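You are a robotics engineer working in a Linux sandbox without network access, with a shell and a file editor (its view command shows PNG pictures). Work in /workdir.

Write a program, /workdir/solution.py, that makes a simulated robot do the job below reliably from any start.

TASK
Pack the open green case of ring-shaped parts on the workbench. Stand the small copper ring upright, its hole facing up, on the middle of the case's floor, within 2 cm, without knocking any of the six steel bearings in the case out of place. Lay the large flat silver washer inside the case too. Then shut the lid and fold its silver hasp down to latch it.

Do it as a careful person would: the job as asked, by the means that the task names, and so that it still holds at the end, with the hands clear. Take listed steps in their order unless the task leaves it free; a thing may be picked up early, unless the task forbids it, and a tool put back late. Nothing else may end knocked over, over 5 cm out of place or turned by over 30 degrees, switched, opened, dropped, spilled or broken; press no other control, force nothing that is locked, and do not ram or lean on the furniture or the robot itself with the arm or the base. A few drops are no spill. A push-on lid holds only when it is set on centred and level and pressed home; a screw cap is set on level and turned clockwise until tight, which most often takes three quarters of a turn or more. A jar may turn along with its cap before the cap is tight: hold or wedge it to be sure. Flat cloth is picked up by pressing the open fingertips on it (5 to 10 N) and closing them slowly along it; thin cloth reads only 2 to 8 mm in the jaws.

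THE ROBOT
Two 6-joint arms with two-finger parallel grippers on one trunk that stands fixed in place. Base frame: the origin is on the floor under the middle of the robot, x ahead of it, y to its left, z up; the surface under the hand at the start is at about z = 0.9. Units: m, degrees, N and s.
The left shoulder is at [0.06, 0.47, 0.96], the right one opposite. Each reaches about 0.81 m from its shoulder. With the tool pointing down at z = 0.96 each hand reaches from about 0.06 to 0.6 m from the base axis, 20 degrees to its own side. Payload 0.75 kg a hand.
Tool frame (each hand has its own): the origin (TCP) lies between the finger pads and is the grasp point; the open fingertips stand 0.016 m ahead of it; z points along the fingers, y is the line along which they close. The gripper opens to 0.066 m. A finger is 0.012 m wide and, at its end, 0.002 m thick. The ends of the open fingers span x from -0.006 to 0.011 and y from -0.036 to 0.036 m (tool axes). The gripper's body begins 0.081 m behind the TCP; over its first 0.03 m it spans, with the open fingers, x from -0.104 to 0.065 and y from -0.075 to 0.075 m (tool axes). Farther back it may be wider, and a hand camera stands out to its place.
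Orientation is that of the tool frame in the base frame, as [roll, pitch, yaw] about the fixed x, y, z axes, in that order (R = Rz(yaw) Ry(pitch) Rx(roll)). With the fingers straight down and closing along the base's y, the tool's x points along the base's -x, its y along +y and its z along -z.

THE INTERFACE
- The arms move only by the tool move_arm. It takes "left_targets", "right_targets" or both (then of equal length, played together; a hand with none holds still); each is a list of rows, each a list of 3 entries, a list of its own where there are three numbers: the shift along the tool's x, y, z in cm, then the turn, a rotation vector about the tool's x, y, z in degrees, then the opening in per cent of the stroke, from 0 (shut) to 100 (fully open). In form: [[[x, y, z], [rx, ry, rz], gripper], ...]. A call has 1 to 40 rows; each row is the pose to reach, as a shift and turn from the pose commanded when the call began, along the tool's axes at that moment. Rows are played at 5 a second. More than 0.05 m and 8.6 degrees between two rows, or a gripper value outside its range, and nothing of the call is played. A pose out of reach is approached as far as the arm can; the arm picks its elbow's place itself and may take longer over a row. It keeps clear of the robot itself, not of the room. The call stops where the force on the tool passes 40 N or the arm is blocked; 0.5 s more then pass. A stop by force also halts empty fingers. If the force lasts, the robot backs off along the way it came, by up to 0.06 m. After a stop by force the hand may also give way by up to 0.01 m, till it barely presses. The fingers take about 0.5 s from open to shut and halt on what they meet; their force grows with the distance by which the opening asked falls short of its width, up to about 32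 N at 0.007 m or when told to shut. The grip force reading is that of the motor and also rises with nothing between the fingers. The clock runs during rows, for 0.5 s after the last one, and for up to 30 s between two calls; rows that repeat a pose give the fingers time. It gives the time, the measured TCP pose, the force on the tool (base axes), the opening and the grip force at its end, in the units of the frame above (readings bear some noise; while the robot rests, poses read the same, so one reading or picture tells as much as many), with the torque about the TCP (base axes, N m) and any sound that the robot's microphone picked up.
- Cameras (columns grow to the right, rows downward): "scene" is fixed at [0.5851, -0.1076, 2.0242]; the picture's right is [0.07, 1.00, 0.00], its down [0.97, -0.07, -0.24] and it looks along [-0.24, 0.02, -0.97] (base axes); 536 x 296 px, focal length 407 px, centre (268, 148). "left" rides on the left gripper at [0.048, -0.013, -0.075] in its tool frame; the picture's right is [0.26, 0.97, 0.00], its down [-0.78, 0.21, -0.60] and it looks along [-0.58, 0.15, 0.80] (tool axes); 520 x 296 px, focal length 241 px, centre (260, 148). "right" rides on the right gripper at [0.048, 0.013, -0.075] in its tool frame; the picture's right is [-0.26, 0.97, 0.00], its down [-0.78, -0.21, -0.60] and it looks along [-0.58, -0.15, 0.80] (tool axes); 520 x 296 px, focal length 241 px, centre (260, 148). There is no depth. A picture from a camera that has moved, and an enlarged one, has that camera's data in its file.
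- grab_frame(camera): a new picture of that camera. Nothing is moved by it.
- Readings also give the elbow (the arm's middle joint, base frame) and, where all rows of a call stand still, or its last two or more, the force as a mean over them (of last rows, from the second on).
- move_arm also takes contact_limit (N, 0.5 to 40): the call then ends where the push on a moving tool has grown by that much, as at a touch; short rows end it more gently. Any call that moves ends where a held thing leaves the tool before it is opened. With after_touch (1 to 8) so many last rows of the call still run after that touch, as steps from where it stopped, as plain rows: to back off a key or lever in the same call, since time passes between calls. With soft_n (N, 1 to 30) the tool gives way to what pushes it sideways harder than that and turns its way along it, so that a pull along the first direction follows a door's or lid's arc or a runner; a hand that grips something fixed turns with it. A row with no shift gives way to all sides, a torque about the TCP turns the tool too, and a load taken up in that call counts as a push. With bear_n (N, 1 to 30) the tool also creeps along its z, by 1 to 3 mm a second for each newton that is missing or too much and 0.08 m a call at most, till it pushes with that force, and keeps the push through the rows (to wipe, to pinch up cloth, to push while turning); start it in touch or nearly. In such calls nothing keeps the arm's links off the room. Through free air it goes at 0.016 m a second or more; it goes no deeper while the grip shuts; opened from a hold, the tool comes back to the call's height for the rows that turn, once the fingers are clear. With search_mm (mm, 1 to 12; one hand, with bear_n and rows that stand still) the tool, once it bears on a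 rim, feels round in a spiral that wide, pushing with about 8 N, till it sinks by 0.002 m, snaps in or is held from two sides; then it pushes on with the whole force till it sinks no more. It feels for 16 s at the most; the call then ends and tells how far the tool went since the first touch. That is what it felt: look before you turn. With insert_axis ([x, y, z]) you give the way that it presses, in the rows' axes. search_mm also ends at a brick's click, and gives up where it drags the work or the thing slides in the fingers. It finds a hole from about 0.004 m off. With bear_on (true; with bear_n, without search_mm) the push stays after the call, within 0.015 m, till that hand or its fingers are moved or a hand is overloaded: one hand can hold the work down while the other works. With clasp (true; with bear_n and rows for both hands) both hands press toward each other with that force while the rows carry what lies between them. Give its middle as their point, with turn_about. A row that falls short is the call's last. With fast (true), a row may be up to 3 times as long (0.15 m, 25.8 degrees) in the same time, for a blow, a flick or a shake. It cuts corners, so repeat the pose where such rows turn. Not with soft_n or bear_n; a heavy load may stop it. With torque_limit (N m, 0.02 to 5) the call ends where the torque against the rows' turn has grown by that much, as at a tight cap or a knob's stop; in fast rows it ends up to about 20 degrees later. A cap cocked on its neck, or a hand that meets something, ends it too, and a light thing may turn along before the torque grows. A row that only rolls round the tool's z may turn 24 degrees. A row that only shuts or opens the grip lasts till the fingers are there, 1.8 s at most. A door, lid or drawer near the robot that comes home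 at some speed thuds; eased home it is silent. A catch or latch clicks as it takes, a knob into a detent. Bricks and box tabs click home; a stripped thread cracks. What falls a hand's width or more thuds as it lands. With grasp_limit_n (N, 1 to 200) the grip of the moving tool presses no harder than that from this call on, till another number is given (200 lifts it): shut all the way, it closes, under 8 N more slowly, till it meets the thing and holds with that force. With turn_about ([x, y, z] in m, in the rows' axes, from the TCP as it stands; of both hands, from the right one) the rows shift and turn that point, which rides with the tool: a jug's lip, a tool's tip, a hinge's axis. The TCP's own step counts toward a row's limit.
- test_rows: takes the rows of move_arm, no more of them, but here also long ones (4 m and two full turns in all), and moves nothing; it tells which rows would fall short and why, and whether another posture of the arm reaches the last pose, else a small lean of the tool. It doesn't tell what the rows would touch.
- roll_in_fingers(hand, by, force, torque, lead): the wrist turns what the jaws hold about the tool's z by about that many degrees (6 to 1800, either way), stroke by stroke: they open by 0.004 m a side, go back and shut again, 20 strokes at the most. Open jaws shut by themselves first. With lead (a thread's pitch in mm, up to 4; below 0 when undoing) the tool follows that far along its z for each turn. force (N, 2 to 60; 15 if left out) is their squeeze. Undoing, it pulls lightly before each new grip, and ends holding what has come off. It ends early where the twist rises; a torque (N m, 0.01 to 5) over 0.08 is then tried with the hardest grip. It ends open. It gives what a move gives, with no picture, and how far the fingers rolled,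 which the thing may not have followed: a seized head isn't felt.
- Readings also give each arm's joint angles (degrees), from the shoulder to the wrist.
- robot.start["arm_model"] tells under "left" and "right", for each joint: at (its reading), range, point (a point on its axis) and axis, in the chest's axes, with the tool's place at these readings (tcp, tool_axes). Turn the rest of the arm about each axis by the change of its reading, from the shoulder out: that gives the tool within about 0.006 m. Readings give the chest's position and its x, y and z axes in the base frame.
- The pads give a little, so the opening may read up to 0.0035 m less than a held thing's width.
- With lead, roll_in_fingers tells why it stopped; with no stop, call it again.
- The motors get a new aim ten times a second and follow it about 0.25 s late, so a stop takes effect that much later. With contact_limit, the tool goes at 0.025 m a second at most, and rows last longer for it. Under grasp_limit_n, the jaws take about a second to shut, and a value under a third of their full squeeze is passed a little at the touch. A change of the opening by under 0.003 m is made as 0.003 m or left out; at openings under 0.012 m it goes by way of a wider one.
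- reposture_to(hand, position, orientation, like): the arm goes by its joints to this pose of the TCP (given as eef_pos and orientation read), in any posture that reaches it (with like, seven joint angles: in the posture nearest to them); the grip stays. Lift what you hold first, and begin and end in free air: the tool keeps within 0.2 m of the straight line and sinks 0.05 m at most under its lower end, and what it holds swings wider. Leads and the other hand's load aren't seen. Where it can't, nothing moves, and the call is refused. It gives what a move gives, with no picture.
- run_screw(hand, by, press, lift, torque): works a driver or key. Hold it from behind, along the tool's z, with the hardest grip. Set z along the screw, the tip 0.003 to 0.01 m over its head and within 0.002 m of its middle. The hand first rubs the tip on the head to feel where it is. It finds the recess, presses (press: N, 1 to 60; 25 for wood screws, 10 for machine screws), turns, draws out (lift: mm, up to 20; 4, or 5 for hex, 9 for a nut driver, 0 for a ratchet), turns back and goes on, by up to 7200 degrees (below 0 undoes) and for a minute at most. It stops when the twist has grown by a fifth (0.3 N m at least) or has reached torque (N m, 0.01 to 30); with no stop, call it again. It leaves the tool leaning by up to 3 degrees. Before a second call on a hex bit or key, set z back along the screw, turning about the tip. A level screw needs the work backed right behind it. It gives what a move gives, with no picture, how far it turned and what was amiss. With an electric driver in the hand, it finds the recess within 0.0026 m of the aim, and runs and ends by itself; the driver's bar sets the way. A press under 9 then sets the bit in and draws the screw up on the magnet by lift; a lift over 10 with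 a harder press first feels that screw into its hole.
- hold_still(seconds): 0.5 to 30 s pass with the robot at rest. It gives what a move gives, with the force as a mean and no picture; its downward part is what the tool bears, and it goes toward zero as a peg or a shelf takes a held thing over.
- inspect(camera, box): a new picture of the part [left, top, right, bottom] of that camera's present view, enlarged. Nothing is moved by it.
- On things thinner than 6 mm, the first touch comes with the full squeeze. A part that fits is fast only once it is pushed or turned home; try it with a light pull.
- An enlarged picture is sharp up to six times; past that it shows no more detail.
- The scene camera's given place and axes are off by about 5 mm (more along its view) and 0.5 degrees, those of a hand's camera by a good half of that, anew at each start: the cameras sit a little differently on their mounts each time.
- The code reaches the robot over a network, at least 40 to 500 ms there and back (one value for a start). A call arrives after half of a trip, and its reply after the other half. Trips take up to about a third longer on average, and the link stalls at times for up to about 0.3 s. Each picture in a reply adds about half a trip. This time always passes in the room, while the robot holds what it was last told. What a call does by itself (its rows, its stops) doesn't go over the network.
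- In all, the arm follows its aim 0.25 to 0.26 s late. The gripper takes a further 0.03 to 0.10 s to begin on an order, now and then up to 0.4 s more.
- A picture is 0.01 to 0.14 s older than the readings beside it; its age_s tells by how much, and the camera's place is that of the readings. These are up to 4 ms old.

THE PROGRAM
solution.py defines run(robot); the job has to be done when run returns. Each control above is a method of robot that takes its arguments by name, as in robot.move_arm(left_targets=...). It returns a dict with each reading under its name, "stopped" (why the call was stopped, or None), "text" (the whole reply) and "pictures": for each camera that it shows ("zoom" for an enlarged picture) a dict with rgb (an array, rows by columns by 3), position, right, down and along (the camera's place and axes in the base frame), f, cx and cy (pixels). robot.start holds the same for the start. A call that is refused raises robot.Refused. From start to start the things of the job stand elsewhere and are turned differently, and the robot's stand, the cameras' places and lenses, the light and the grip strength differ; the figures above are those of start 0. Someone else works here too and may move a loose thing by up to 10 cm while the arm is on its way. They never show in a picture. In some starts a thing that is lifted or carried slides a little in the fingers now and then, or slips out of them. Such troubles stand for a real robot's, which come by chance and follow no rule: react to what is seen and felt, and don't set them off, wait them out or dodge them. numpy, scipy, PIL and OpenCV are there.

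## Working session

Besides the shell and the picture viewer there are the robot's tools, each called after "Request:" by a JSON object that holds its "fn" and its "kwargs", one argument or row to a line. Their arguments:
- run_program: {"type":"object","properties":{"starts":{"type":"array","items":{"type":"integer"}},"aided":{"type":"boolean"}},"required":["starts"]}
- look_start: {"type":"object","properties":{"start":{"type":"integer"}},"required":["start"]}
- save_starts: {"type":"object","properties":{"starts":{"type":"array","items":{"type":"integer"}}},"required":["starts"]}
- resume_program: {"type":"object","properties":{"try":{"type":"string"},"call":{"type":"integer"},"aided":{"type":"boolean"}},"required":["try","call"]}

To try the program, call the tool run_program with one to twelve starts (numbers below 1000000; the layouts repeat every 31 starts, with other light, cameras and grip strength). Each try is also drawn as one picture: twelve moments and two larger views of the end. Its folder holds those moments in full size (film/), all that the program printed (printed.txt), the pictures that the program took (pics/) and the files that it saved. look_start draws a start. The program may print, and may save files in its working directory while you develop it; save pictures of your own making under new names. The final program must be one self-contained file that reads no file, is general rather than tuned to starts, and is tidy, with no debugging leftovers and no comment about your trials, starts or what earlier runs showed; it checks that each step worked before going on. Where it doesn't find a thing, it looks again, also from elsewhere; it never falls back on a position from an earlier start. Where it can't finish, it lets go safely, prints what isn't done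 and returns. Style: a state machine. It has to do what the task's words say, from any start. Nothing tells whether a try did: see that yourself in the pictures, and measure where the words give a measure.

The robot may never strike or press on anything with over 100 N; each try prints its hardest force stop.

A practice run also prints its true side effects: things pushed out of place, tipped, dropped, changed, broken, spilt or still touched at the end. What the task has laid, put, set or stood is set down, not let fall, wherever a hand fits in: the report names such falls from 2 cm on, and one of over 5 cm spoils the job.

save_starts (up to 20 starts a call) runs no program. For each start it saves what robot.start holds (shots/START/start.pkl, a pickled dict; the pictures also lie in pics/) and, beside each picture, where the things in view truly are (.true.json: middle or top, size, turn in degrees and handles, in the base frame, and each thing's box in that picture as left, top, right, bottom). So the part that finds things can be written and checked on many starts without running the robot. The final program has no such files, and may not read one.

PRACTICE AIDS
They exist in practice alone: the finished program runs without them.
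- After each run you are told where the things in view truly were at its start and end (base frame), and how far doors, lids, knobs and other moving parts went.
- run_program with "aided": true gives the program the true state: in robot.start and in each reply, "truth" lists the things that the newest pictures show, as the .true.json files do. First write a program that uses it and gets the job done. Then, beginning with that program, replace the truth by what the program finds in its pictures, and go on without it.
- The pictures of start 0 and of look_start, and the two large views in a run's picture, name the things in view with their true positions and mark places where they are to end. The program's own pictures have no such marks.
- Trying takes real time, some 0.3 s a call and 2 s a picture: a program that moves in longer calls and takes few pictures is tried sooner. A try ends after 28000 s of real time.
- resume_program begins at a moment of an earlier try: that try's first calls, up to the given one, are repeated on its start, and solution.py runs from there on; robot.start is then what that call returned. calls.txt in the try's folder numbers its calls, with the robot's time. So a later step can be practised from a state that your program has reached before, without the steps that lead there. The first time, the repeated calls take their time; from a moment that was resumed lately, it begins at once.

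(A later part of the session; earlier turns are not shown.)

```bash
cd /workdir && cat src/c1_case.py src/d_arm.py
```

```text
# ---------------------------------------------------------------- finding things

class Case:
    """The case: its middle, its yaw and the lid's angle (degrees). Its own x points to the hinge."""

    def __init__(self, x, y, yaw, lid):
        self.middle, self.yaw, self.lid = np.array([x, y, 0.0]), yaw, lid
        self.axes = turn("z", yaw)

    def world(self, points):
        return self.middle + np.asarray(points, float) @ self.axes.T

    def local(self, points):
        return (np.asarray(points, float) - self.middle) @ self.axes

    def lid_frame(self, angle):
        """Hinge point and axes: from the hinge to the free edge, along the hinge, out of the lid's top."""
        a = np.radians(angle)
        axes = np.array([[-np.cos(a), 0, np.sin(a)], [0, 1, 0], [np.sin(a), 0, np.cos(a)]])
        return self.world([CASE_X, 0, BENCH_Z + CASE_H]), self.axes @ axes

    def solids(self):
        hinge, axes = self.lid_frame(self.lid)
        return [self.world(box((-CASE_X, CASE_X), (-CASE_Y, CASE_Y), (BENCH_Z, BENCH_Z + CASE_H))),
                hinge + box((0, 2 * CASE_X), (-CASE_Y, CASE_Y), (0, LID_T)) @ axes.T]

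    def holds(self, point):
        return np.all(np.abs(self.local(point)[:2]) < [CASE_X - CASE_WALL, CASE_Y - CASE_WALL])


def find_case(view, hidden, lids=(110, 60, 0)):
    """Fit the case's outline to the largest green patch; None if it does not fit."""
    green = cv2.morphologyEx(is_green(cv2.GaussianBlur(view.rgb, (0, 0), 0.7)).astype(np.uint8),
                             cv2.MORPH_CLOSE, np.ones((3, 3), np.uint8))
    count, labels, stats, centres = cv2.connectedComponentsWithStats(green)
    if count < 2:
        return None
    largest = 1 + np.argmax(stats[1:, cv2.CC_STAT_AREA])
    patch = labels == largest
    pixels = outline_of(enlarge(patch.astype(np.float32), 2) > 0.5, 2)
    pixels = pixels[~hidden[tuple(pixels.round().astype(int).T[::-1])]]
    if len(pixels) < 100:
        return None
    pixels = pixels[::len(pixels) // 300 + 1]
    x, y, _ = view.on_level(centres[largest], BENCH_Z + CASE_H)
    per_mm = 0.001 * view.f / np.linalg.norm(view.pos - [x, y, BENCH_Z])
    best, best_score = None, 0.0
    for lid in lids:
        for yaw in (0, -30, 30):
            fit, miss = fit_outline(view, pixels, lambda p: Case(*p).solids(), (x - 0.0003 * lid, y, yaw, lid),
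                                    np.array([0.01, 0.01, 4, 5]), per_mm * np.array([15, 4, 1.5]))
            model = view.cover(Case(*fit).solids()) & ~hidden
            filled = (model & patch).sum() / max((model | patch & ~hidden).sum(), 1)
            score = np.mean(miss < 1 + 2 * per_mm) * (filled > 0.6) * (-6 < fit[3] < 125)
            if score > best_score:
                best, best_score = Case(*fit), score
            if best_score > 0.85:
                return best
    return best if best_score > 0.55 else None


# ---------------------------------------------------------------- arms

def finger_solids(opening, length):
    """The last length of both fingers (tool axes)."""
    solids = []
    for side in (-1, 1):
        parts = []
        for back, thick in ((0.0, 0.002), (min(length, 0.03), 0.002 + 0.56 * min(length, 0.03)),
                            (length, 0.002 + min(0.56 * length, 0.03))):
            half = TIP_HALF + 0.175 * back
            parts.append(box((TIP[0] - half, TIP[0] + half), side * (opening / 2 + np.array([0, thick])),
                             (TIP[2] - back,)))
        solids.append(np.concatenate(parts))
    return solids


class Chain:
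    """Kinematics of one arm."""

    def __init__(self, model, chest):
        self.used = [i for i, axis in enumerate(model["axis"]) if np.any(axis)]
        self.zero = np.radians(model["at"])[self.used]
        self.limits = np.radians(model["range"])[self.used]
        self.axes = np.array([unit(np.array(model["axis"][i])) for i in self.used])
        self.points = np.array(model["point"])[self.used] + chest
        self.tcp = np.array(model["tcp"]) + chest
        self.tool = Rot.from_matrix(np.transpose(model["tool_axes"])).as_matrix()

    def forward(self, q):
        """TCP, tool axes, the joints' points and the Jacobian."""
        R, t, axes, points = np.eye(3), np.zeros(3), [], []
        for axis, point, Q in zip(self.axes, self.points, rotmat(self.axes * (q - self.zero)[:, None])):
            axes.append(R @ axis)
            points.append(R @ point + t)
            t, R = t + R @ (point - Q @ point), R @ Q
        tcp, axes, points = R @ self.tcp + t, np.array(axes), np.array(points)
        return tcp, R @ self.tool, points, np.vstack([np.cross(axes, tcp - points).T, axes.T])

    def inverse(self, p, R, q):
        for _ in range(12):
            tcp, axes, _, J = self.forward(q)
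            miss = np.r_[p - tcp, rotvec(R @ axes.T)]
            if np.abs(miss).max() < 2e-5:
                break
            q = q + np.clip(np.linalg.solve(J.T @ J + 2e-5 * np.eye(6), J.T @ miss), -0.4, 0.4)
        return q, J

    def posture(self, p, R):
        """Joint angles for a pose, with the elbow up and the wrist bent forward."""
        wrist = p - WRIST_BACK * R[:, 2] - self.points[1]
        swing = np.arctan2(wrist[1], wrist[0]) * self.axes[0][2]
        q = np.array([swing, 0.3, 1.4, 0.0, 1.2, 0.0])
        q[5] = rotvec(R @ self.forward(q)[1].T) @ self.forward(q)[3][3:, 5]
        for _ in range(3):
            q, _ = self.inverse(p, R, q)
        if q[4] < 0:
            q = q + [0, 0, 0, np.pi, -2 * q[4], np.pi]
        return (q + np.pi) % (2 * np.pi) - np.pi


class Arm:
    """One arm, driven by true poses in the frame of the bench map."""

    def __init__(self, robot, side, bench):
        self.robot, self.side, self.bench = robot, side, bench
        self.chain = Chain(robot.start["arm_model"][side], np.array(robot.start["chest position"]))
        self.shoulder = self.chain.points[1]
        self.take_in(robot.start)
        self.home = self.aim = self.read
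        self.grip = self.opening
        self.way, self.trim = np.zeros(6), np.zeros(6)
        self.shift, self.twist, self.placed_at = np.zeros(3), np.eye(3), None
        given = View.of(robot.start["pictures"][side])
        p, R = self.read
        self.mount = (R.T @ (given.pos - p), R.T @ given.axes)
        self.mount_known = False
        self.calibrate_mount(given)

    def take_in(self, reply):
        side = self.side
        self.read = (np.array(reply[side + "_eef_pos"], float), turn("xyz", reply[side + "_orientation"]))
        self.joints = np.radians(reply[side + "_joint angles"])[self.chain.used]
        self.opening = reply[side + "_opening"]
        self.force = np.array(reply[side + "_contact_force"], float)
        self.heard = str(reply.get("heard", ""))

    @property
    def pose(self):
        return self.read[0] + self.shift, self.twist @ self.read[1]

    def calibrate_mount(self, view):
        """Find the camera's true place on the hand from the outline of the fingertips."""
        view = view.placed(*self.mount)
        tips = finger_solids(self.opening, 0.012)
        near = grow(view.cover(tips), 41)
        red = view.rgb[..., 0]
        level = 0.5 * (np.percentile(red[near], 8) + np.percentile(red[near], 70))
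        pixels = outline_of(enlarge(red, 3) < level, 3)
        pixels = pixels[near[tuple(pixels.round().astype(int).T[::-1])]][::2]
        if len(pixels) < 50:
            return
        fingers = finger_solids(self.opening, 0.03)
        offset, miss = fit_outline(view, pixels, lambda x: [f - x for f in fingers], np.zeros(3), 0.001, (6, 2, 0.7))
        if np.mean(miss < 1.0) > 0.6 and np.linalg.norm(offset) < 0.013:
            self.mount, self.mount_known = (self.mount[0] + offset, self.mount[1]), True

    def hand_view(self, view):
        p, R = self.pose
        return view.placed(p + R @ self.mount[0], R @ self.mount[1])

    def unhidden(self, view):
        """Pixels of the hand's camera that the fingers leave free."""
        bulk = [box((-0.02, 0.03), side * (self.opening / 2 + np.array([0, 0.04])), (-0.06, -0.04)) for side in (-1, 1)]
        return ~grow(view.placed(*self.mount).cover(finger_solids(self.opening, 0.06) + bulk), 9)

    def look(self):
        """Take a picture and correct the hand's pose by it. Gives the view and whether that worked."""
        view = View.of(self.robot.grab_frame(camera=self.side)["pictures"][self.side])
        if not self.mount_known and self.opening > 0.03:
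            self.calibrate_mount(view)
        free = self.unhidden(view) & ~grow(is_green(view.rgb), 7)
        moved = np.inf if self.placed_at is None else (
            np.linalg.norm(self.read[0] - self.placed_at[0])
            + 0.2 * np.linalg.norm(rotvec(self.read[1] @ self.placed_at[1].T)))
        doubt = np.minimum([0.016, 0.08], np.array([0.001, 0.004]) + moved * np.array([0.025, 0.1]))
        fix = self.bench.register(self.hand_view(view), free, self.pose[0], doubt)
        if fix is not None:
            self.shift, self.twist, self.placed_at = self.shift + fix[:3], rotmat(fix[3:]) @ self.twist, self.read
        return self.hand_view(view), fix is not None

    def lead(self, reach):
        """Joint angles by which the command runs ahead, against the joints' friction."""
        lead = 0.15 * self.way
        lead[1] = -4.1 * reach if self.way[1] < 0 else -0.1
        lead[2] = -0.5 if self.way[2] < 0 else 0.2
        return np.radians(lead) + self.trim

    def commands(self, poses, step):
        """Commanded poses, one a row, that take the hand through the true poses."""
        p0, R0 = self.read
        q, _ = self.chain.inverse(p0, R0, self.joints)
        result = []
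        for p, R in poses:
            p, R = p - self.shift, self.twist.T @ R
            swing = rotvec(R0.T @ R)
            count = int(max(np.linalg.norm(p - p0) / step, np.linalg.norm(swing) / min(4 * step, 0.13))) + 1
            for t in np.arange(1, count + 1) / count:
                pt, Rt = p0 + t * (p - p0), R0 @ rotmat(t * swing)
                last, (q, J) = q, self.chain.inverse(pt, Rt, q)
                self.way = np.where(np.abs(q - last) > 0.001, np.sign(q - last), self.way)
                ahead = J @ self.lead(np.linalg.norm((pt - self.shoulder)[:2]))
                result.append((pt + ahead[:3], rotmat(ahead[3:]) @ Rt))
            p0, R0 = p, R
        return result

    def play(self, commands, **options):
        """Send commanded poses as rows. False if the call was cut short."""
        rows, (p0, R0) = [], self.aim
        for p, R in commands:
            swing = rotvec(R0.T @ R)
            count = int(max(np.linalg.norm(p - p0) / 0.045, np.linalg.norm(swing) / 0.14)) + 1
            rows += [(p0 + t * (p - p0), R0 @ rotmat(t * swing)) for t in np.arange(1, count + 1) / count]
            p0, R0 = p, R
        percent = float(np.clip(100 * self.grip / STROKE, 0, 100))
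        for first in range(0, len(rows), 40):
            part, (p0, R0) = rows[first:first + 40], self.aim
            targets = [[(R0.T @ (p - p0) * 100).tolist(), np.degrees(rotvec(R0.T @ R)).tolist(), percent]
                       for p, R in part]
            reply = self.robot.move_arm(**{self.side + "_targets": targets}, **options)
            self.take_in(reply)
            self.aim = part[-1]
            if reply["stopped"] or "out of reach" in reply["text"]:
                self.aim, self.way, self.trim = self.read, np.zeros(6), np.zeros(6)
                return False
        return True

    def move(self, *poses, step=0.025, **options):
        commands = self.commands(poses, step)
        return self.play(commands + commands[-1:], **options)

    def swing_to(self, p, R):
        """Go to a pose in free air along even turns of the joints, on the straight line."""
        p0 = self.pose[0]
        q0, q1 = self.joints, self.chain.posture(p - self.shift, self.twist.T @ R)
        steps = np.linspace(0, 1, int(np.abs(q1 - q0).max() / 0.3) + 2)[1:-1]
        between = [(p0 + t * (p - p0), self.twist @ self.chain.forward(q0 + t * (q1 - q0))[1]) for t in steps]
        return self.move(*between, (p, R), step=0.035)

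    def settle(self, p, R, within=0.001, tries=4):
        """Work off what the soft joints leave between the hand and the pose, in free air."""
        for _ in range(tries):
            here, axes = self.pose
            miss = np.r_[p - here, rotvec(R @ axes.T)]
            if np.linalg.norm(miss[:3]) < within and np.linalg.norm(miss[3:]) < 6 * within:
                break
            J = self.chain.forward(self.joints)[3]
            change = np.linalg.solve(J.T @ J + 2e-5 * np.eye(6), J.T @ miss)
            gain = np.where(change * self.way < 0, 0.4, 0.9)
            self.trim = np.clip(self.trim + gain * change, -0.025, 0.025)
            if not self.move((p, R)):
                return False
        return True

    def set_grip(self, opening, **options):
        self.grip = opening
        return self.play([self.aim] * 2, **options)
```

```bash
cd /workdir && cat dev/trace.py dev/e5.py dev/e4.py; cat v.py m.py ld.py
```

```text
import pickle as _pk, time as _time
np.set_printoptions(precision=1, suppress=True, linewidth=170)
class Tap:
    def __init__(s, robot):
        s._r = robot; s.start = robot.start; s.Refused = robot.Refused; s.log = [('start', {}, robot.start)]; s.last = robot.start
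    def __getattr__(s, name):
        def f(**k):
            r = getattr(s._r, name)(**k); s.log.append((name, k, r))
            if 't' in r: s.last = r
            odd = [l for l in r['text'].split('\n') if not l.startswith(('left_', 'right_', 'chest', 't:', 'taken', 'left joints', 'right joints')) and 'times; it has' not in l]
            if odd: print('   !', len(s.log) - 1, odd)
            return r
        return f
    def save(s): _pk.dump(s.log, open('log.pkl', 'wb'))
def truth(r, name):
    return [t for t in r.get('truth', []) if t['name'] == name]
def show(a, p, R, tag=''):
    here, ax = a.pose
    print(tag, 'err', (here - p) * 1000, np.degrees(R.T @ rotvec(ax @ R.T)), 'F', a.force, 'open %.1f' % (a.opening * 1000))
def zoom(robot, P, k):
    v = View.of(robot.start['pictures']['scene']); u, w = v.pixels(P); W, H = 536 / k, 296 / k
    u = np.clip(u, W / 2, 536 - W / 2); w = np.clip(w, H / 2, 296 - H / 2)
    return robot.inspect(camera='scene', box=[int(u - W / 2), int(w - H / 2), int(u + W / 2), int(w + H / 2)])
def quick_map(robot):
    b = BenchMap(); v = View.of(robot.start['pictures']['scene']); uv = v.pixels(box((0.25, 0.64), (-0.45, 0.55), (0.9,)))
    need = b.grid[50:440:10, 170:1170:10].reshape(-1, 3); need = need[v.shows(need)]; uv = v.pixels(need)
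    for i in range(3):
        for j in range(3):
            bx = [i * 178, j * 98, i * 178 + 180, j * 98 + 100]
            if np.sum(np.all((uv >= bx[:2]) & (uv < bx[2:]), 1)) > 5: b.add(View.of(robot.inspect(camera='scene', box=bx)['pictures']['zoom']))
    b.finish(); return b
def straddle(case,a,beta,sway,u=0.13,depth=0.025):
    hinge,A=case.lid_frame(a); U,Y,N=A.T
    z=np.cos(np.radians(beta))*Y-np.sin(np.radians(beta))*N
    z=unit(z-np.tan(np.radians(sway))*U); x=unit(U-(U@z)*z); R=np.stack([x,np.cross(z,x),z],1)
    edge=hinge+u*U-CASE_Y*Y+0.006*N
    return edge-R@(TIP-[0,0,depth]),R
def run(robot):
    robot=Tap(robot)
    b=quick_map(robot); L=Arm(robot,'left',b); A=Arm(robot,'right',b)
    def state(tag,P=None,k=4):
        r=robot.grab_frame(camera='scene') if P is None else zoom(robot,P,k)
        print('  ',tag,[(t['name'][-4:],t.get('now',t.get('centre')),t.get('yaw','')) for t in r['truth'] if 'case' in t['name'] and 'top' not in t]); return r
    def locate(lids):
        v=View.of(zoom(robot,c.middle+[0.02,0,0.96],1.8)['pictures']['zoom']); n=find_case(v,(v.rgb.max(2)<75)&~is_green(v.rgb)&False,lids); print('case',n.middle*1000,n.yaw,n.lid); return n
    v=View.of(robot.start['pictures']['scene']); c=find_case(v,np.zeros(v.rgb.shape[:2],bool)); c=locate((110,))
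    for a,name,guess in ((L,'fender washer',[0.42,0.32,0.9]),(A,'copper ferrule',[0.42,-0.2,0.9])):
        t=[x for n,k,r in robot.log for x in truth(r,name)]
        P=np.array(t[0]['centre'] if t else guess); zoom(robot,P,6)
        az=np.degrees(np.arctan2(*(P-a.shoulder)[1::-1])); R=tool_axes(az,10)
        for h in (0.11,0.06):
            a.move((P+[0,0,h]+R@[0.04,0,0]*(1 if P[0]<0.48 else 2.5),R)); print(a.side,a.look()[1],a.shift*1000,np.degrees(rotvec(a.twist)))
        a.move((a.pose[0]+[0,0,0.08],R))
    L.move((np.array([0.3,0.42,1.1]),tool_axes(-10,0)))
    beta=next(bb for bb in range(-5,-45,-3) if np.linalg.norm((lambda p,R:p-0.2*R[:,2])(*straddle(c,c.lid,bb,0))-A.shoulder-A.shift)<0.583)
    def at(a,depth=0.025): return straddle(c,a,np.interp(a,[8,70,110],[30,0,beta]),np.interp(a,[8,70,110],[20,5,0]),depth=depth)
    p,R=at(c.lid,-0.04); A.swing_to(p+[-0.05,-0.03,0.02],R); A.move((p,R)); A.settle(p,R,0.003,2); show(A,p,R,'pre'); print(np.degrees(A.joints),beta)
    A.move(at(c.lid),step=0.015); show(A,*at(c.lid),'in'); state('in'); A.grip=0.042
    a0=c.lid
    for a in (85,55,30,8):
        A.move(*[at(x) for x in np.linspace(a0,a,6)[1:]],step=0.015); show(A,*at(a),a); state(a); a0=a
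    p,R=at(8); A.move((p+c.axes@[0,-0.06,0],R),step=0.006); state('out')
    A.move((p+c.axes@[0,-0.1,0.1],R)); A.swing_to(np.array([0.3,-0.35,1.1]),tool_axes(20,0))
    c=locate((0,)); state('shut',c.world([-0.1,0,0.95]),6)
    a=L if c.middle[1]>0 else A; sgn=1 if a is L else -1
    piv=c.world([-0.0883,0,0.956]); R=tool_axes(c.yaw,25); X=c.axes[:,0]
    def tip(ang,r=0.019,off=0.0):
        t=np.radians(ang); P=piv+r*(-np.sin(t)*X-np.cos(t)*UP)+off*(-np.cos(t)*X+np.sin(t)*UP)
        return P-R@(TIP+[np.interp(ang,[0,80],[-0.004,0.002]),0,0.002]),R
    a.grip=0.066; a.move((piv+[-0.07,0,0.09],R)); print(a.look()[1]); a.move((piv+[-0.07,0,0.0],tool_axes(c.yaw,5))); print(a.look()[1]); a.grip=0; a.move((piv+[-0.07,0,0.05],R),tip(80,off=0.015)); print(a.look()[1]); a.settle(*tip(80,off=0.012),0.001,3)
    for ang,off in ((60,0.002),(40,0.002),(20,0.002),(10,0.002),(0,0.002),(0,-0.002),(0,-0.006)):
        a.move(tip(ang,off=off),step=0.004); show(a,*tip(ang,off=off),ang); state(ang,piv,6)
        if 'click' in a.heard: break
    a.move(tip(0,off=0.03),step=0.01); a.grip=0.066; a.move((piv+[-0.07,0,0.0],tool_axes(c.yaw,5))); a.look(); a.move((piv+[-0.07,0,0.1],R),(np.array([0.3,0.35*sgn,1.1]),tool_axes(0,0))); state('end',piv,6)
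    robot.save()
def run(robot):
    robot=Tap(robot)
    b=quick_map(robot); a=Arm(robot,'left',b); print('mount',a.mount_known,a.mount[0]*1000)
    def washer():
        r=robot.grab_frame(camera='scene'); t=truth(r,'fender washer')
        if not t: t=truth(robot.grab_frame(camera='left'),'fender washer')
        print('     washer',[(x['centre'],x['tilt']) for x in t]); return np.array(t[0]['centre'])
    W=washer()
    # offset of the map: find the washer's disc near its true place
    g=tones(b.rgb)[1]; k=np.zeros((49,49),np.float32); yy,xx=np.mgrid[-24:25,-24:25]; rr=np.hypot(xx,yy); k[(rr<17)&(rr>12)]=-1/((rr<17)&(rr>12)).sum(); k[(rr>19)&(rr<24)]=1/((rr>19)&(rr<24)).sum()
    s=cv2.filter2D(g,-1,k); i,j=((W[:2]-b.CORNER)*1000).astype(int); u,v=np.unravel_index(np.argmax(s[i-30:i+30,j-30:j+30]),(60,60))
    off=np.r_[b.CORNER+np.array([i-30+u,j-30+v])/1000-W[:2],0]; print('off',off*1000)
    for lean,dh,press in ((0,0,0.003),(15,0,0.003),(25,0,0.003),(8,0,0.001),(-15,160,0.003)):
        W=washer()+off; head=np.degrees(np.arctan2(*(W-a.shoulder)[1::-1]))
        R=tool_axes(head+dh,lean); low=TIP+[TIP_HALF*np.sign(lean)*min(1,abs(lean)/15)*0.7,0,0]
        drop=max(-(R@(TIP+[s_*TIP_HALF,0,0]))[2] for s_ in (-1,1))
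        def at(h): p=W-R@low; p[2]=BENCH_Z+drop+h; return p
        a.grip=0.054
        a.move((at(0.05),R)); print(a.look()[1]); a.move((at(0.008),R)); print(a.look()[1]); show(a,at(0.008),R,'hover'); a.settle(at(0.006),R,0.0007); print(a.look()[1]); show(a,at(0.006),R,'settled')
        a.move((at(-press),R),step=0.004); a.look(); show(a,at(0),R,'down')
        a.set_grip(0.0); a.look(); show(a,at(0),R,'shut lean %d'%lean)
        a.move((at(0.03),R),step=0.01); a.look(); show(a,at(0.03),R,'up'); washer()
        a.move((at(0.001),R),step=0.005); a.set_grip(0.05); a.move((at(0.06),R)); 
        a.move((np.array([0.3,0.45,1.08]),tool_axes(0,0)))
    robot.save()
import sys,pickle,numpy as np,cv2
from PIL import Image
# v.py run cols scale idx...   (indices into log.pkl; a:b ranges)
run,cols,sc=sys.argv[1],int(sys.argv[2]),float(sys.argv[3]); log=pickle.load(open(run+'/log.pkl','rb'))
idx=[]
for a in sys.argv[4:]:
    idx+=list(range(*map(int,a.split(':')))) if ':' in a else [int(a)]
ims=[]
for i in idx:
    if i>=len(log): continue
    for c,p in log[i][2].get('pictures',{}).items():
        b=np.zeros((296,536,3),np.uint8); a=p['rgb']; b[:a.shape[0],:a.shape[1]]=a[:296,:536]
        b=cv2.resize(b,None,fx=sc,fy=sc,interpolation=cv2.INTER_AREA); cv2.putText(b,f'{i} {c}',(5,15),0,0.5,(255,255,0),1); ims.append(b)
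while len(ims)%cols: ims.append(np.zeros_like(ims[0]))
Image.fromarray(np.vstack([np.hstack(ims[i:i+cols]) for i in range(0,len(ims),cols)])).save('my/a.png')
import sys,numpy as np,cv2,glob
from PIL import Image
# usage: m.py out cols dir name1 name2...
out,cols,d=sys.argv[1],int(sys.argv[2]),sys.argv[3]
fs=[]
for n in sys.argv[4:]:
    fs+=sorted(glob.glob(f'{d}/{n}*.png'))
ims=[]
for f in fs:
    a=np.array(Image.open(f).convert('RGB'))
    s=min(536/a.shape[1],296/a.shape[0])
    if s<1: a=cv2.resize(a,None,fx=s,fy=s,interpolation=cv2.INTER_AREA)
    b=np.zeros((296,536,3),np.uint8); b[:a.shape[0],:a.shape[1]]=a
    cv2.putText(b,f.split('/')[-1][:-4],(5,15),0,0.5,(255,255,0),1); ims.append(b)
while len(ims)%cols: ims.append(np.zeros((296,536,3),np.uint8))
Image.fromarray(np.vstack([np.hstack(ims[i:i+cols]) for i in range(0,len(ims),cols)])).save(f'my/{out}.png')
import pickle,glob,json,time,sys
from PIL import Image
for f in sorted(glob.glob('/workdir/src/[a-e]*.py')): exec(compile(open(f).read(),f,'exec'))
np.set_printoptions(precision=1,suppress=True,linewidth=170)
```

```bash
cd /workdir && cat > mk.sh <<'E'
#!/bin/bash
cd /workdir; cat src/[a-e]*.py dev/trace.py "$@" > solution.py
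E
./mk.sh dev/e5.py && python -c "import ast;ast.parse(open('solution.py').read())"
```

```text
(no output)
```

Request:
{"fn": "run_program", "kwargs": {
  "starts": [4,1],
  "aided": true
}}

```text
start 4: the program crashed; ended at 59 s after 37 calls; force stops 0; side effects: none; picture: runs/009_start4/film.png
truly, at the start (base frame, m): bearing case top [0.45, 0.15, 0.905], turned -90.0 degrees; ball bearing middle [0.41, 0.15, 0.908], turned -87.0 degrees; ball bearing middle [0.485, 0.15, 0.908], turned -95.0 degrees; fender washer middle [0.339, 0.331, 0.901], turned 44.0 degrees; bearing case lid middle [0.57, 0.149, 1.027], turned to 110.0 degrees (shut 0.0, open 110.0); bearing case hasp middle [0.606, 0.15, 1.125], turned to 80.0 degrees (shut 0.0, open 80.0); cordless driver chuck middle [0.63, 0.376, 1.094], turned to -0.0 degrees (shut 0.0, open 360.0); moisture meter switch middle [0.577, 0.521, 0.93], slid to -0.0 (shut 0.0, open 0.012); ball bearing middle [0.41, 0.23, 0.908], turned -93.0 degrees; moisture meter middle [0.569, 0.568, 0.913], turned 100.0 degrees; ball bearing middle [0.485, 0.23, 0.908], turned -95.0 degrees; brass knob middle [0.4, -0.18, 0.913], turned 0.0 degrees; cordless driver trigger middle [0.684, 0.366, 1.051], slid to -0.0 (shut 0.0, open 0.008); walnut serving board middle [0.63, -0.46, 0.91], turned 90.0 degrees; bearing case middle [0.45, 0.15, 0.924], turned -90.0 degrees; cordless driver middle [0.72, 0.36, 1.035], turned 170.0 degrees
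truly, at the end (base frame, m): copper ferrule middle [0.46, -0.138, 0.908], turned -169.0 degrees; ball bearing middle [0.477, 0.104, 0.908], turned -91.0 degrees; fender washer middle [0.339, 0.331, 0.901], turned 44.0 degrees; bearing case lid middle [0.441, 0.101, 0.954], turned to -0.0 degrees (shut 0.0, open 110.0); bearing case hasp middle [0.336, 0.095, 0.955], turned to 79.6 degrees (shut 0.0, open 80.0); brass knob middle [0.4, -0.18, 0.913], turned 0.0 degrees; cordless driver chuck middle [0.63, 0.376, 1.094], turned to -0.0 degrees (shut 0.0, open 360.0); moisture meter switch middle [0.577, 0.521, 0.93], slid to -0.0 (shut 0.0, open 0.012); ball bearing middle [0.472, 0.184, 0.908], turned -92.0 degrees; moisture meter middle [0.569, 0.568, 0.913], turned 100.0 degrees; started nail middle [0.62, -0.25, 0.975], slid to 0.0 (shut 0.0, open 0.025); bearing case middle [0.442, 0.102, 0.924], turned -87.0 degrees; walnut serving board middle [0.63, -0.46, 0.91], turned 90.0 degrees; cordless driver direction switch middle [0.691, 0.369, 1.07], slid to 0.0 (shut 0.0, open 0.008); shelf beam middle [0.62, -0.17, 0.93], turned 90.0 degrees; cordless driver middle [0.72, 0.36, 1.035], turned 170.0 degrees
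truly, parts that move: bearing case lid turns from 0 (shut) to 110 (open) degrees: 110 at the start, -0 to 110 on the way, -0 at the end; bearing case hasp turns from 0 (shut) to 80 (open) degrees: 80 at the start, 79.6 to 80 on the way, 79.6 at the end; cordless driver chuck turns from 0 (shut) to 360 (open) degrees: -0 at the start, -0 to -0 on the way, -0 at the end; moisture meter switch slides from 0 (shut) to 12 (open) mm: -0 at the start, -0 to -0 on the way, -0 at the end; cordless driver trigger slides from 0 (shut) to 8 (open) mm: -0 at the start, -0 to -0 on the way, -0 at the end; cordless driver direction switch slides from 0 (shut) to 8 (open) mm: 0 at the start, 0 to 0 on the way, 0 at the end; old nail slides from 0 (shut) to 25 (open) mm: 16 at the start, 16 to 16 on the way, 16 at the end; started nail slides from 0 (shut) to 25 (open) mm: 0 at the start, 0 to 0 on the way, 0 at the end
case [456.9 158.1   0. ] 0.10528364930091373 108.56455079858497
left True [4.8 6.2 0.4] [-0.7  1.4  0.1]
left True [5.2 6.8 0.3] [-0.6  1.4  0.3]
right True [ 8.2  7.1 -1.5] [-2.3 -0.8  1.7]
right True [ 7.6  6.8 -1. ] [-2.3 -0.7  2.2]
pre err [-0.1  1.5  1.4] [-0.1 -0.2 -0.5] F [-19.9 -12.   -2.1] open 66.0
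[ 28.2  37.6  67.8 100.7  48.1  90.3] -14
in err [-1.   0.1 -0.5] [ 0.  -0.7 -0.3] F [-22.3 -15.7  -0.5] open 66.0
   in [(' lid', 110.0, ''), ('hasp', 80.0, ''), ('case', [0.45, 0.15, 0.924], -90.0)]
85 err [ 3.6 -0.5 -2.3] [-0.1 -0.8 -0.4] F [25.5 16.8 -3.3] open 42.0
   85 [(' lid', 89.9, ''), ('hasp', 80.0, ''), ('case', [0.45, 0.15, 0.924], -90.0)]
55 err [0.7 1.2 0.5] [ 0.2 -0.4 -0.3] F [20.4 13.4 -2.1] open 42.0
   55 [(' lid', 56.3, ''), ('hasp', 80.0, ''), ('case', [0.45, 0.15, 0.924], -90.0)]
30 err [-0.   0.8 -1. ] [ 0.4 -0.1 -0.2] F [16.7 12.9 -3.7] open 42.0
   30 [(' lid', 19.9, ''), ('hasp', 80.0, ''), ('case', [0.45, 0.15, 0.924], -90.0)]
8 err [1.  1.8 8. ] [-0.5 -0.  -0.6] F [11.8 12.1 -1.9] open 41.6
   8 [(' lid', 3.4, ''), ('hasp', 79.9, ''), ('case', [0.45, 0.15, 0.924], -90.0)]
   out [(' lid', 2.3, ''), ('hasp', 79.9, ''), ('case', [0.442, 0.103, 0.924], -87.0)]
   ! 35 ['heard: click']
Traceback (most recent call last):
  File "solution.py", line 578, in run
    c=locate((0,)); state('shut',c.world([-0.1,0,0.95]),6)
  File "solution.py", line 559, in locate
    v=View.of(zoom(robot,c.middle+[0.02,0,0.96],1.8)['pictures']['zoom']); n=find_case(v,(v.rgb.max(2)<75)&~is_green(v.rgb)&False,lids); print('case',n.middle*1000,n.yaw,n.lid); return n
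                                                                                                                                                      ^^^^^^^^
AttributeError: 'NoneType' object has no attribute 'middle'

start 1: the program ran to its end; ended at 86 s after 66 calls; force stops 0; side effects: kit was pushed out of place; picture: runs/009_start1/film.png
truly, at the start (base frame, m): bearing case top [0.45, -0.05, 0.905], turned -90.0 degrees; ball bearing middle [0.41, -0.05, 0.908], turned -87.0 degrees; ball bearing middle [0.485, -0.05, 0.908], turned -95.0 degrees; fender washer middle [0.538, 0.236, 0.901], turned -120.0 degrees; bearing case lid middle [0.57, -0.051, 1.027], turned to 110.0 degrees (shut 0.0, open 110.0); bearing case hasp middle [0.606, -0.05, 1.125], turned to 80.0 degrees (shut 0.0, open 80.0); brass knob middle [0.4, -0.38, 0.913], turned 0.0 degrees; started nail middle [0.62, -0.45, 0.975], slid to 0.0 (shut 0.0, open 0.025); bar clamp middle [0.6, 0.659, 0.912], turned 0.0 degrees; moisture meter middle [0.569, 0.368, 0.913], turned 100.0 degrees; moisture meter switch middle [0.577, 0.321, 0.93], slid to -0.0 (shut 0.0, open 0.012); bar clamp jaw middle [0.555, 0.656, 0.912], slid to -0.0 (shut 0.0, open 0.16); shelf beam middle [0.62, -0.37, 0.93], turned 90.0 degrees; bar clamp pad middle [0.547, 0.69, 0.912], slid to 0.0 (shut 0.0, open 0.024); ball bearing middle [0.41, -0.13, 0.908], turned -95.0 degrees; cordless driver chuck middle [0.63, 0.176, 1.094], turned to -0.0 degrees (shut 0.0, open 360.0)
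truly, at the end (base frame, m): copper ferrule middle [0.509, -0.243, 0.908], turned 26.0 degrees; fender washer middle [0.538, 0.236, 0.901], turned -120.0 degrees; bearing case lid middle [0.448, -0.108, 0.954], turned to -0.0 degrees (shut 0.0, open 110.0); bearing case hasp middle [0.355, -0.113, 0.941], turned to 16.8 degrees (shut 0.0, open 80.0); brass knob middle [0.4, -0.38, 0.913], turned 0.0 degrees; bearing case middle [0.449, -0.108, 0.924], turned -86.0 degrees; moisture meter middle [0.569, 0.368, 0.913], turned 100.0 degrees; moisture meter switch middle [0.577, 0.321, 0.93], slid to -0.0 (shut 0.0, open 0.012); bar clamp middle [0.6, 0.659, 0.912], turned 0.0 degrees; started nail middle [0.62, -0.45, 0.975], slid to 0.0 (shut 0.0, open 0.025); shelf beam middle [0.62, -0.37, 0.93], turned 90.0 degrees; bar clamp jaw middle [0.555, 0.656, 0.912], slid to -0.0 (shut 0.0, open 0.16); bar clamp pad middle [0.547, 0.69, 0.912], slid to 0.0 (shut 0.0, open 0.024); south top bench drawer middle [0.479, -0.535, 0.77], slid to -0.0 (shut 0.0, open 0.38); cherry sample board middle [0.68, 0.46, 0.912], turned 90.0 degrees; cordless driver chuck middle [0.63, 0.176, 1.094], turned to -0.0 degrees (shut 0.0, open 360.0)
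truly, parts that move: bearing case lid turns from 0 (shut) to 110 (open) degrees: 110 at the start, -0 to 110 on the way, -0 at the end; bearing case hasp turns from 0 (shut) to 80 (open) degrees: 80 at the start, 16.8 to 80 on the way, 16.8 at the end; started nail slides from 0 (shut) to 25 (open) mm: 0 at the start, 0 to 0 on the way, 0 at the end; moisture meter switch slides from 0 (shut) to 12 (open) mm: -0 at the start, -0 to -0 on the way, -0 at the end; bar clamp jaw slides from 0 (shut) to 160 (open) mm: -0 at the start, -0 to -0 on the way, -0 at the end; bar clamp pad slides from 0 (shut) to 24 (open) mm: 0 at the start, 0 to 0 on the way, 0 at the end; cordless driver chuck turns from 0 (shut) to 360 (open) degrees: -0 at the start, -0 to -0 on the way, -0 at the end; old nail slides from 0 (shut) to 25 (open) mm: 16 at the start, 16 to 16 on the way, 16 at the end
True [  1.  -26.5   0.4] [-2.1 -0.7  3.1]
right True [  0.5 -22.3   1.8] [-1.1 -1.9 -0.8]
right True [ -0.7 -22.4   1. ] [-1.1 -1.8 -0.6]
pre err [-1.6 -0.6  2.4] [ 0.1 -0.5 -0.4] F [-20.1  -2.1   0.5] open 66.0
[ 3.8 35.5 73.5 91.4 82.6 91.7] -5
in err [-1.4  0.5  0.7] [-0.1 -0.4 -0.3] F [-21.2  -5.5  -0.6] open 66.0
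   in [(' lid', 110.0, ''), ('hasp', 80.0, ''), ('case', [0.45, -0.05, 0.924], -90.0)]
85 err [ 0.4 -0.5  1.8] [ 0.1 -0.5 -0.5] F [20.9  4.  -1.4] open 42.2
   85 [(' lid', 90.4, ''), ('hasp', 80.0, ''), ('case', [0.45, -0.05, 0.924], -90.0)]
55 err [-0.4 -0.5  2. ] [ 0.3 -0.4 -0.2] F [18.   2.8 -1.8] open 42.1
   55 [(' lid', 56.2, ''), ('hasp', 80.0, ''), ('case', [0.45, -0.05, 0.924], -90.0)]
30 err [-0.1 -0.3  2.4] [ 0.2 -0.3 -0.5] F [15.5  3.9 -2.1] open 42.0
   30 [(' lid', 19.3, ''), ('hasp', 80.0, ''), ('case', [0.45, -0.05, 0.924], -90.0)]
8 err [-0.3  1.5 14.1] [-1.2 -0.4 -1.2] F [9.7 1.2 4.7] open 41.3
   8 [(' lid', 2.7, ''), ('hasp', 79.9, ''), ('case', [0.45, -0.05, 0.924], -90.0)]
   out [(' lid', 2.7, ''), ('hasp', 79.9, ''), ('case', [0.443, -0.103, 0.924], -86.0)]
   ! 35 ['heard: click']
case [ 437.3 -131.4    0. ] 3.2642788234147333 -4.539348410562899
   shut [(' lid', -0.0, ''), ('hasp', 79.5, ''), ('case', [0.441, -0.108, 0.924], -87.0)]
True
True
True
60 err [-1.1  1.1  2.7] [-0.3 -0.3 -0. ] F [-2.8  1.6 10. ] open 0.0
   60 [(' lid', -0.0, ''), ('hasp', 55.7, ''), ('case', [0.442, -0.108, 0.924], -87.0)]
40 err [-0.3  1.7  1.9] [-0.3 -0.3 -0.1] F [-2.3  3.1 10.1] open 0.0
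   40 [(' lid', -0.0, ''), ('hasp', 40.7, ''), ('case', [0.443, -0.108, 0.924], -87.0)]
20 err [-1.3  1.5  1.5] [-0.4 -0.2 -0.2] F [-2.4  3.1  8.8] open 0.0
   20 [(' lid', -0.0, ''), ('hasp', 29.2, ''), ('case', [0.443, -0.108, 0.924], -87.0)]
10 err [-1.3  2.4  2.2] [-0.7 -0.3 -0.1] F [ -9.7 -11.8   2. ] open 0.0
   10 [(' lid', -0.0, ''), ('hasp', 25.9, ''), ('case', [0.444, -0.107, 0.924], -87.0)]
0 err [-2.3  2.4  1.8] [-0.6  0.1 -0.2] F [-11.1 -12.6  -0.6] open 0.0
   0 [(' lid', -0.0, ''), ('hasp', 21.8, ''), ('case', [0.444, -0.107, 0.924], -87.0)]
0 err [-2.4  1.7  1.7] [-0.3 -0.  -0.1] F [-7.7 -6.2  3.8] open 0.0
   0 [(' lid', -0.0, ''), ('hasp', 20.6, ''), ('case', [0.446, -0.107, 0.924], -87.0)]
0 err [-0.6  0.6  0.8] [-0.2 -0.  -0.2] F [-11.6 -11.8  -0.5] open 0.0
   0 [(' lid', -0.0, ''), ('hasp', 16.8, ''), ('case', [0.449, -0.108, 0.924], -87.0)]
   end [(' lid', -0.0, ''), ('hasp', 16.8, ''), ('case', [0.449, -0.108, 0.924], -86.0)]
```

View /workdir/runs/009_start1/film.png

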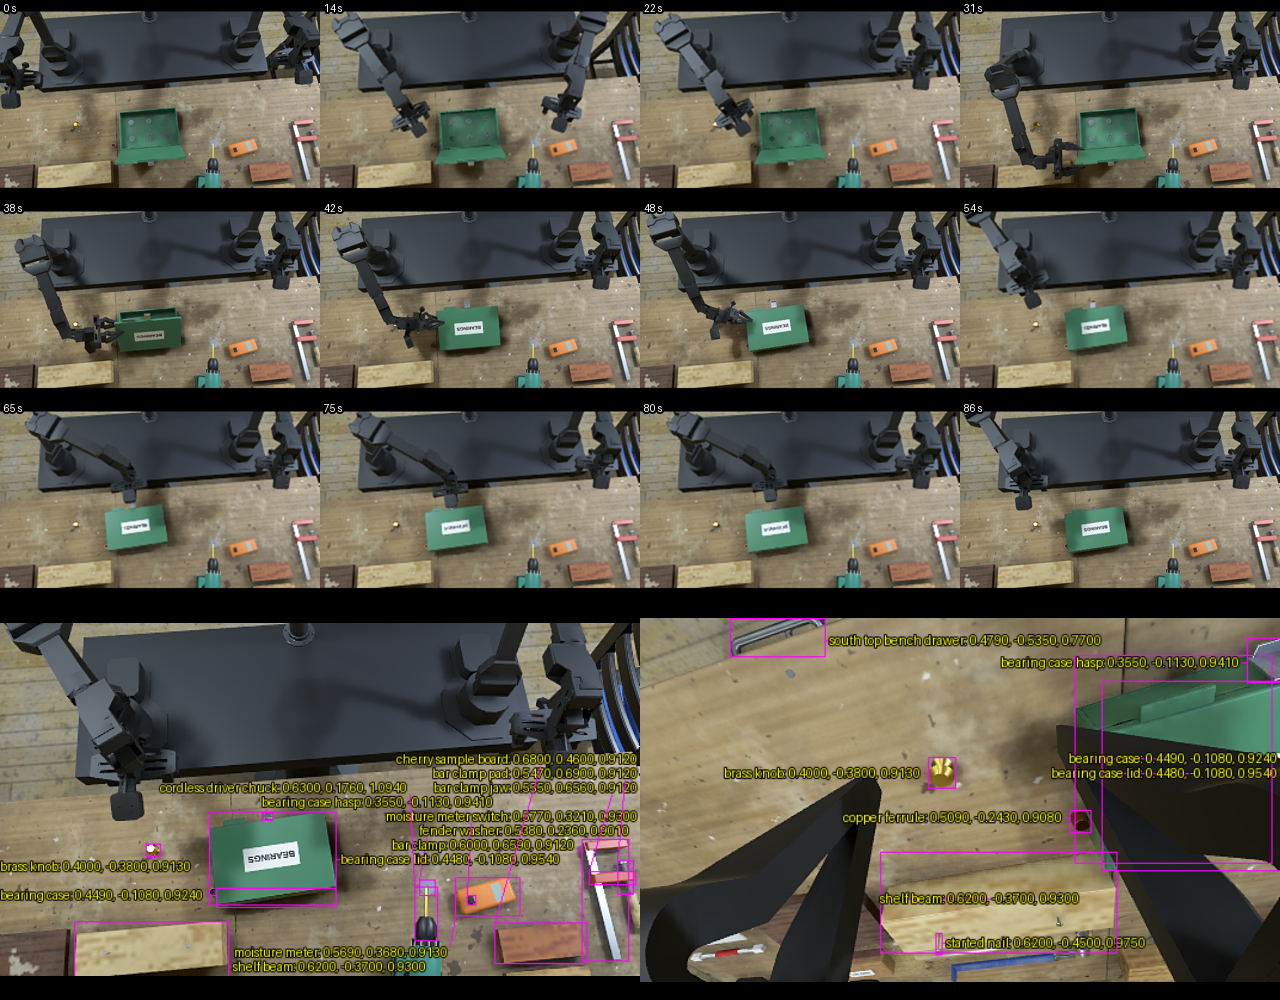

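```bash
cd /workdir && ls runs/009_start1 runs/009_start1/film && python - <<'E'
import pickle
log=pickle.load(open('runs/009_start1/log.pkl','rb'))
for i,(n,k,r) in enumerate(log): print(i,n,list(r.get('pictures',{})),r.get('t'),end=' | ')
E
```

```text
runs/009_start1:
calls.txt
film
film.png
log.pkl
pics
printed.txt
solution.py

runs/009_start1/film:
00_0s.png
01_14s.png
02_22s.png
03_31s.png
04_38s.png
05_42s.png
06_48s.png
07_54s.png
08_65s.png
09_75s.png
10_80s.png
11_86s.png
0 start ['scene', 'right', 'left'] 0.0 | 1 inspect ['zoom'] None | 2 inspect ['zoom'] None | 3 inspect ['zoom'] None | 4 inspect ['zoom'] None | 5 inspect ['zoom'] None | 6 inspect ['zoom'] None | 7 inspect ['zoom'] None | 8 inspect ['zoom'] None | 9 move_arm [] 6.2 | 10 grab_frame ['left'] None | 11 move_arm [] 8.5 | 12 grab_frame ['left'] None | 13 move_arm [] 10.8 | 14 inspect ['zoom'] None | 15 move_arm [] 14.5 | 16 grab_frame ['right'] None | 17 move_arm [] 16.7 | 18 grab_frame ['right'] None | 19 move_arm [] 19.1 | 20 move_arm [] 21.8 | 21 move_arm [] 27.8 | 22 move_arm [] 29.3 | 23 move_arm [] 31.2 | 24 grab_frame ['scene'] None | 25 move_arm [] 34.5 | 26 grab_frame ['scene'] None | 27 move_arm [] 38.1 | 28 grab_frame ['scene'] None | 29 move_arm [] 41.4 | 30 grab_frame ['scene'] None | 31 move_arm [] 44.7 | 32 grab_frame ['scene'] None | 33 move_arm [] 48.1 | 34 grab_frame ['scene'] None | 35 move_arm [] 50.2 | 36 move_arm [] 53.6 | 37 inspect ['zoom'] None | 38 inspect ['zoom'] None | 39 move_arm [] 57.0 | 40 grab_frame ['right'] None | 41 move_arm [] 59.2 | 42 grab_frame ['right'] None | 43 move_arm [] 62.0 | 44 grab_frame ['right'] None | 45 move_arm [] 63.6 | 46 move_arm [] 64.7 | 47 move_arm [] 65.8 | 48 move_arm [] 67.8 | 49 inspect ['zoom'] None | 50 move_arm [] 69.7 | 51 inspect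 ['zoom'] None | 52 move_arm [] 71.3 | 53 inspect ['zoom'] None | 54 move_arm [] 73.0 | 55 inspect ['zoom'] None | 56 move_arm [] 74.7 | 57 inspect ['zoom'] None | 58 move_arm [] 76.3 | 59 inspect ['zoom'] None | 60 move_arm [] 78.0 | 61 inspect ['zoom'] None | 62 move_arm [] 80.0 | 63 move_arm [] 81.8 | 64 grab_frame ['right'] None | 65 move_arm [] 86.0 | 66 inspect ['zoom'] None | 
```

```bash
cd /workdir && python v.py runs/009_start1 2 1.3 38 40 42 44 64 66
```

```text
(no output)
```

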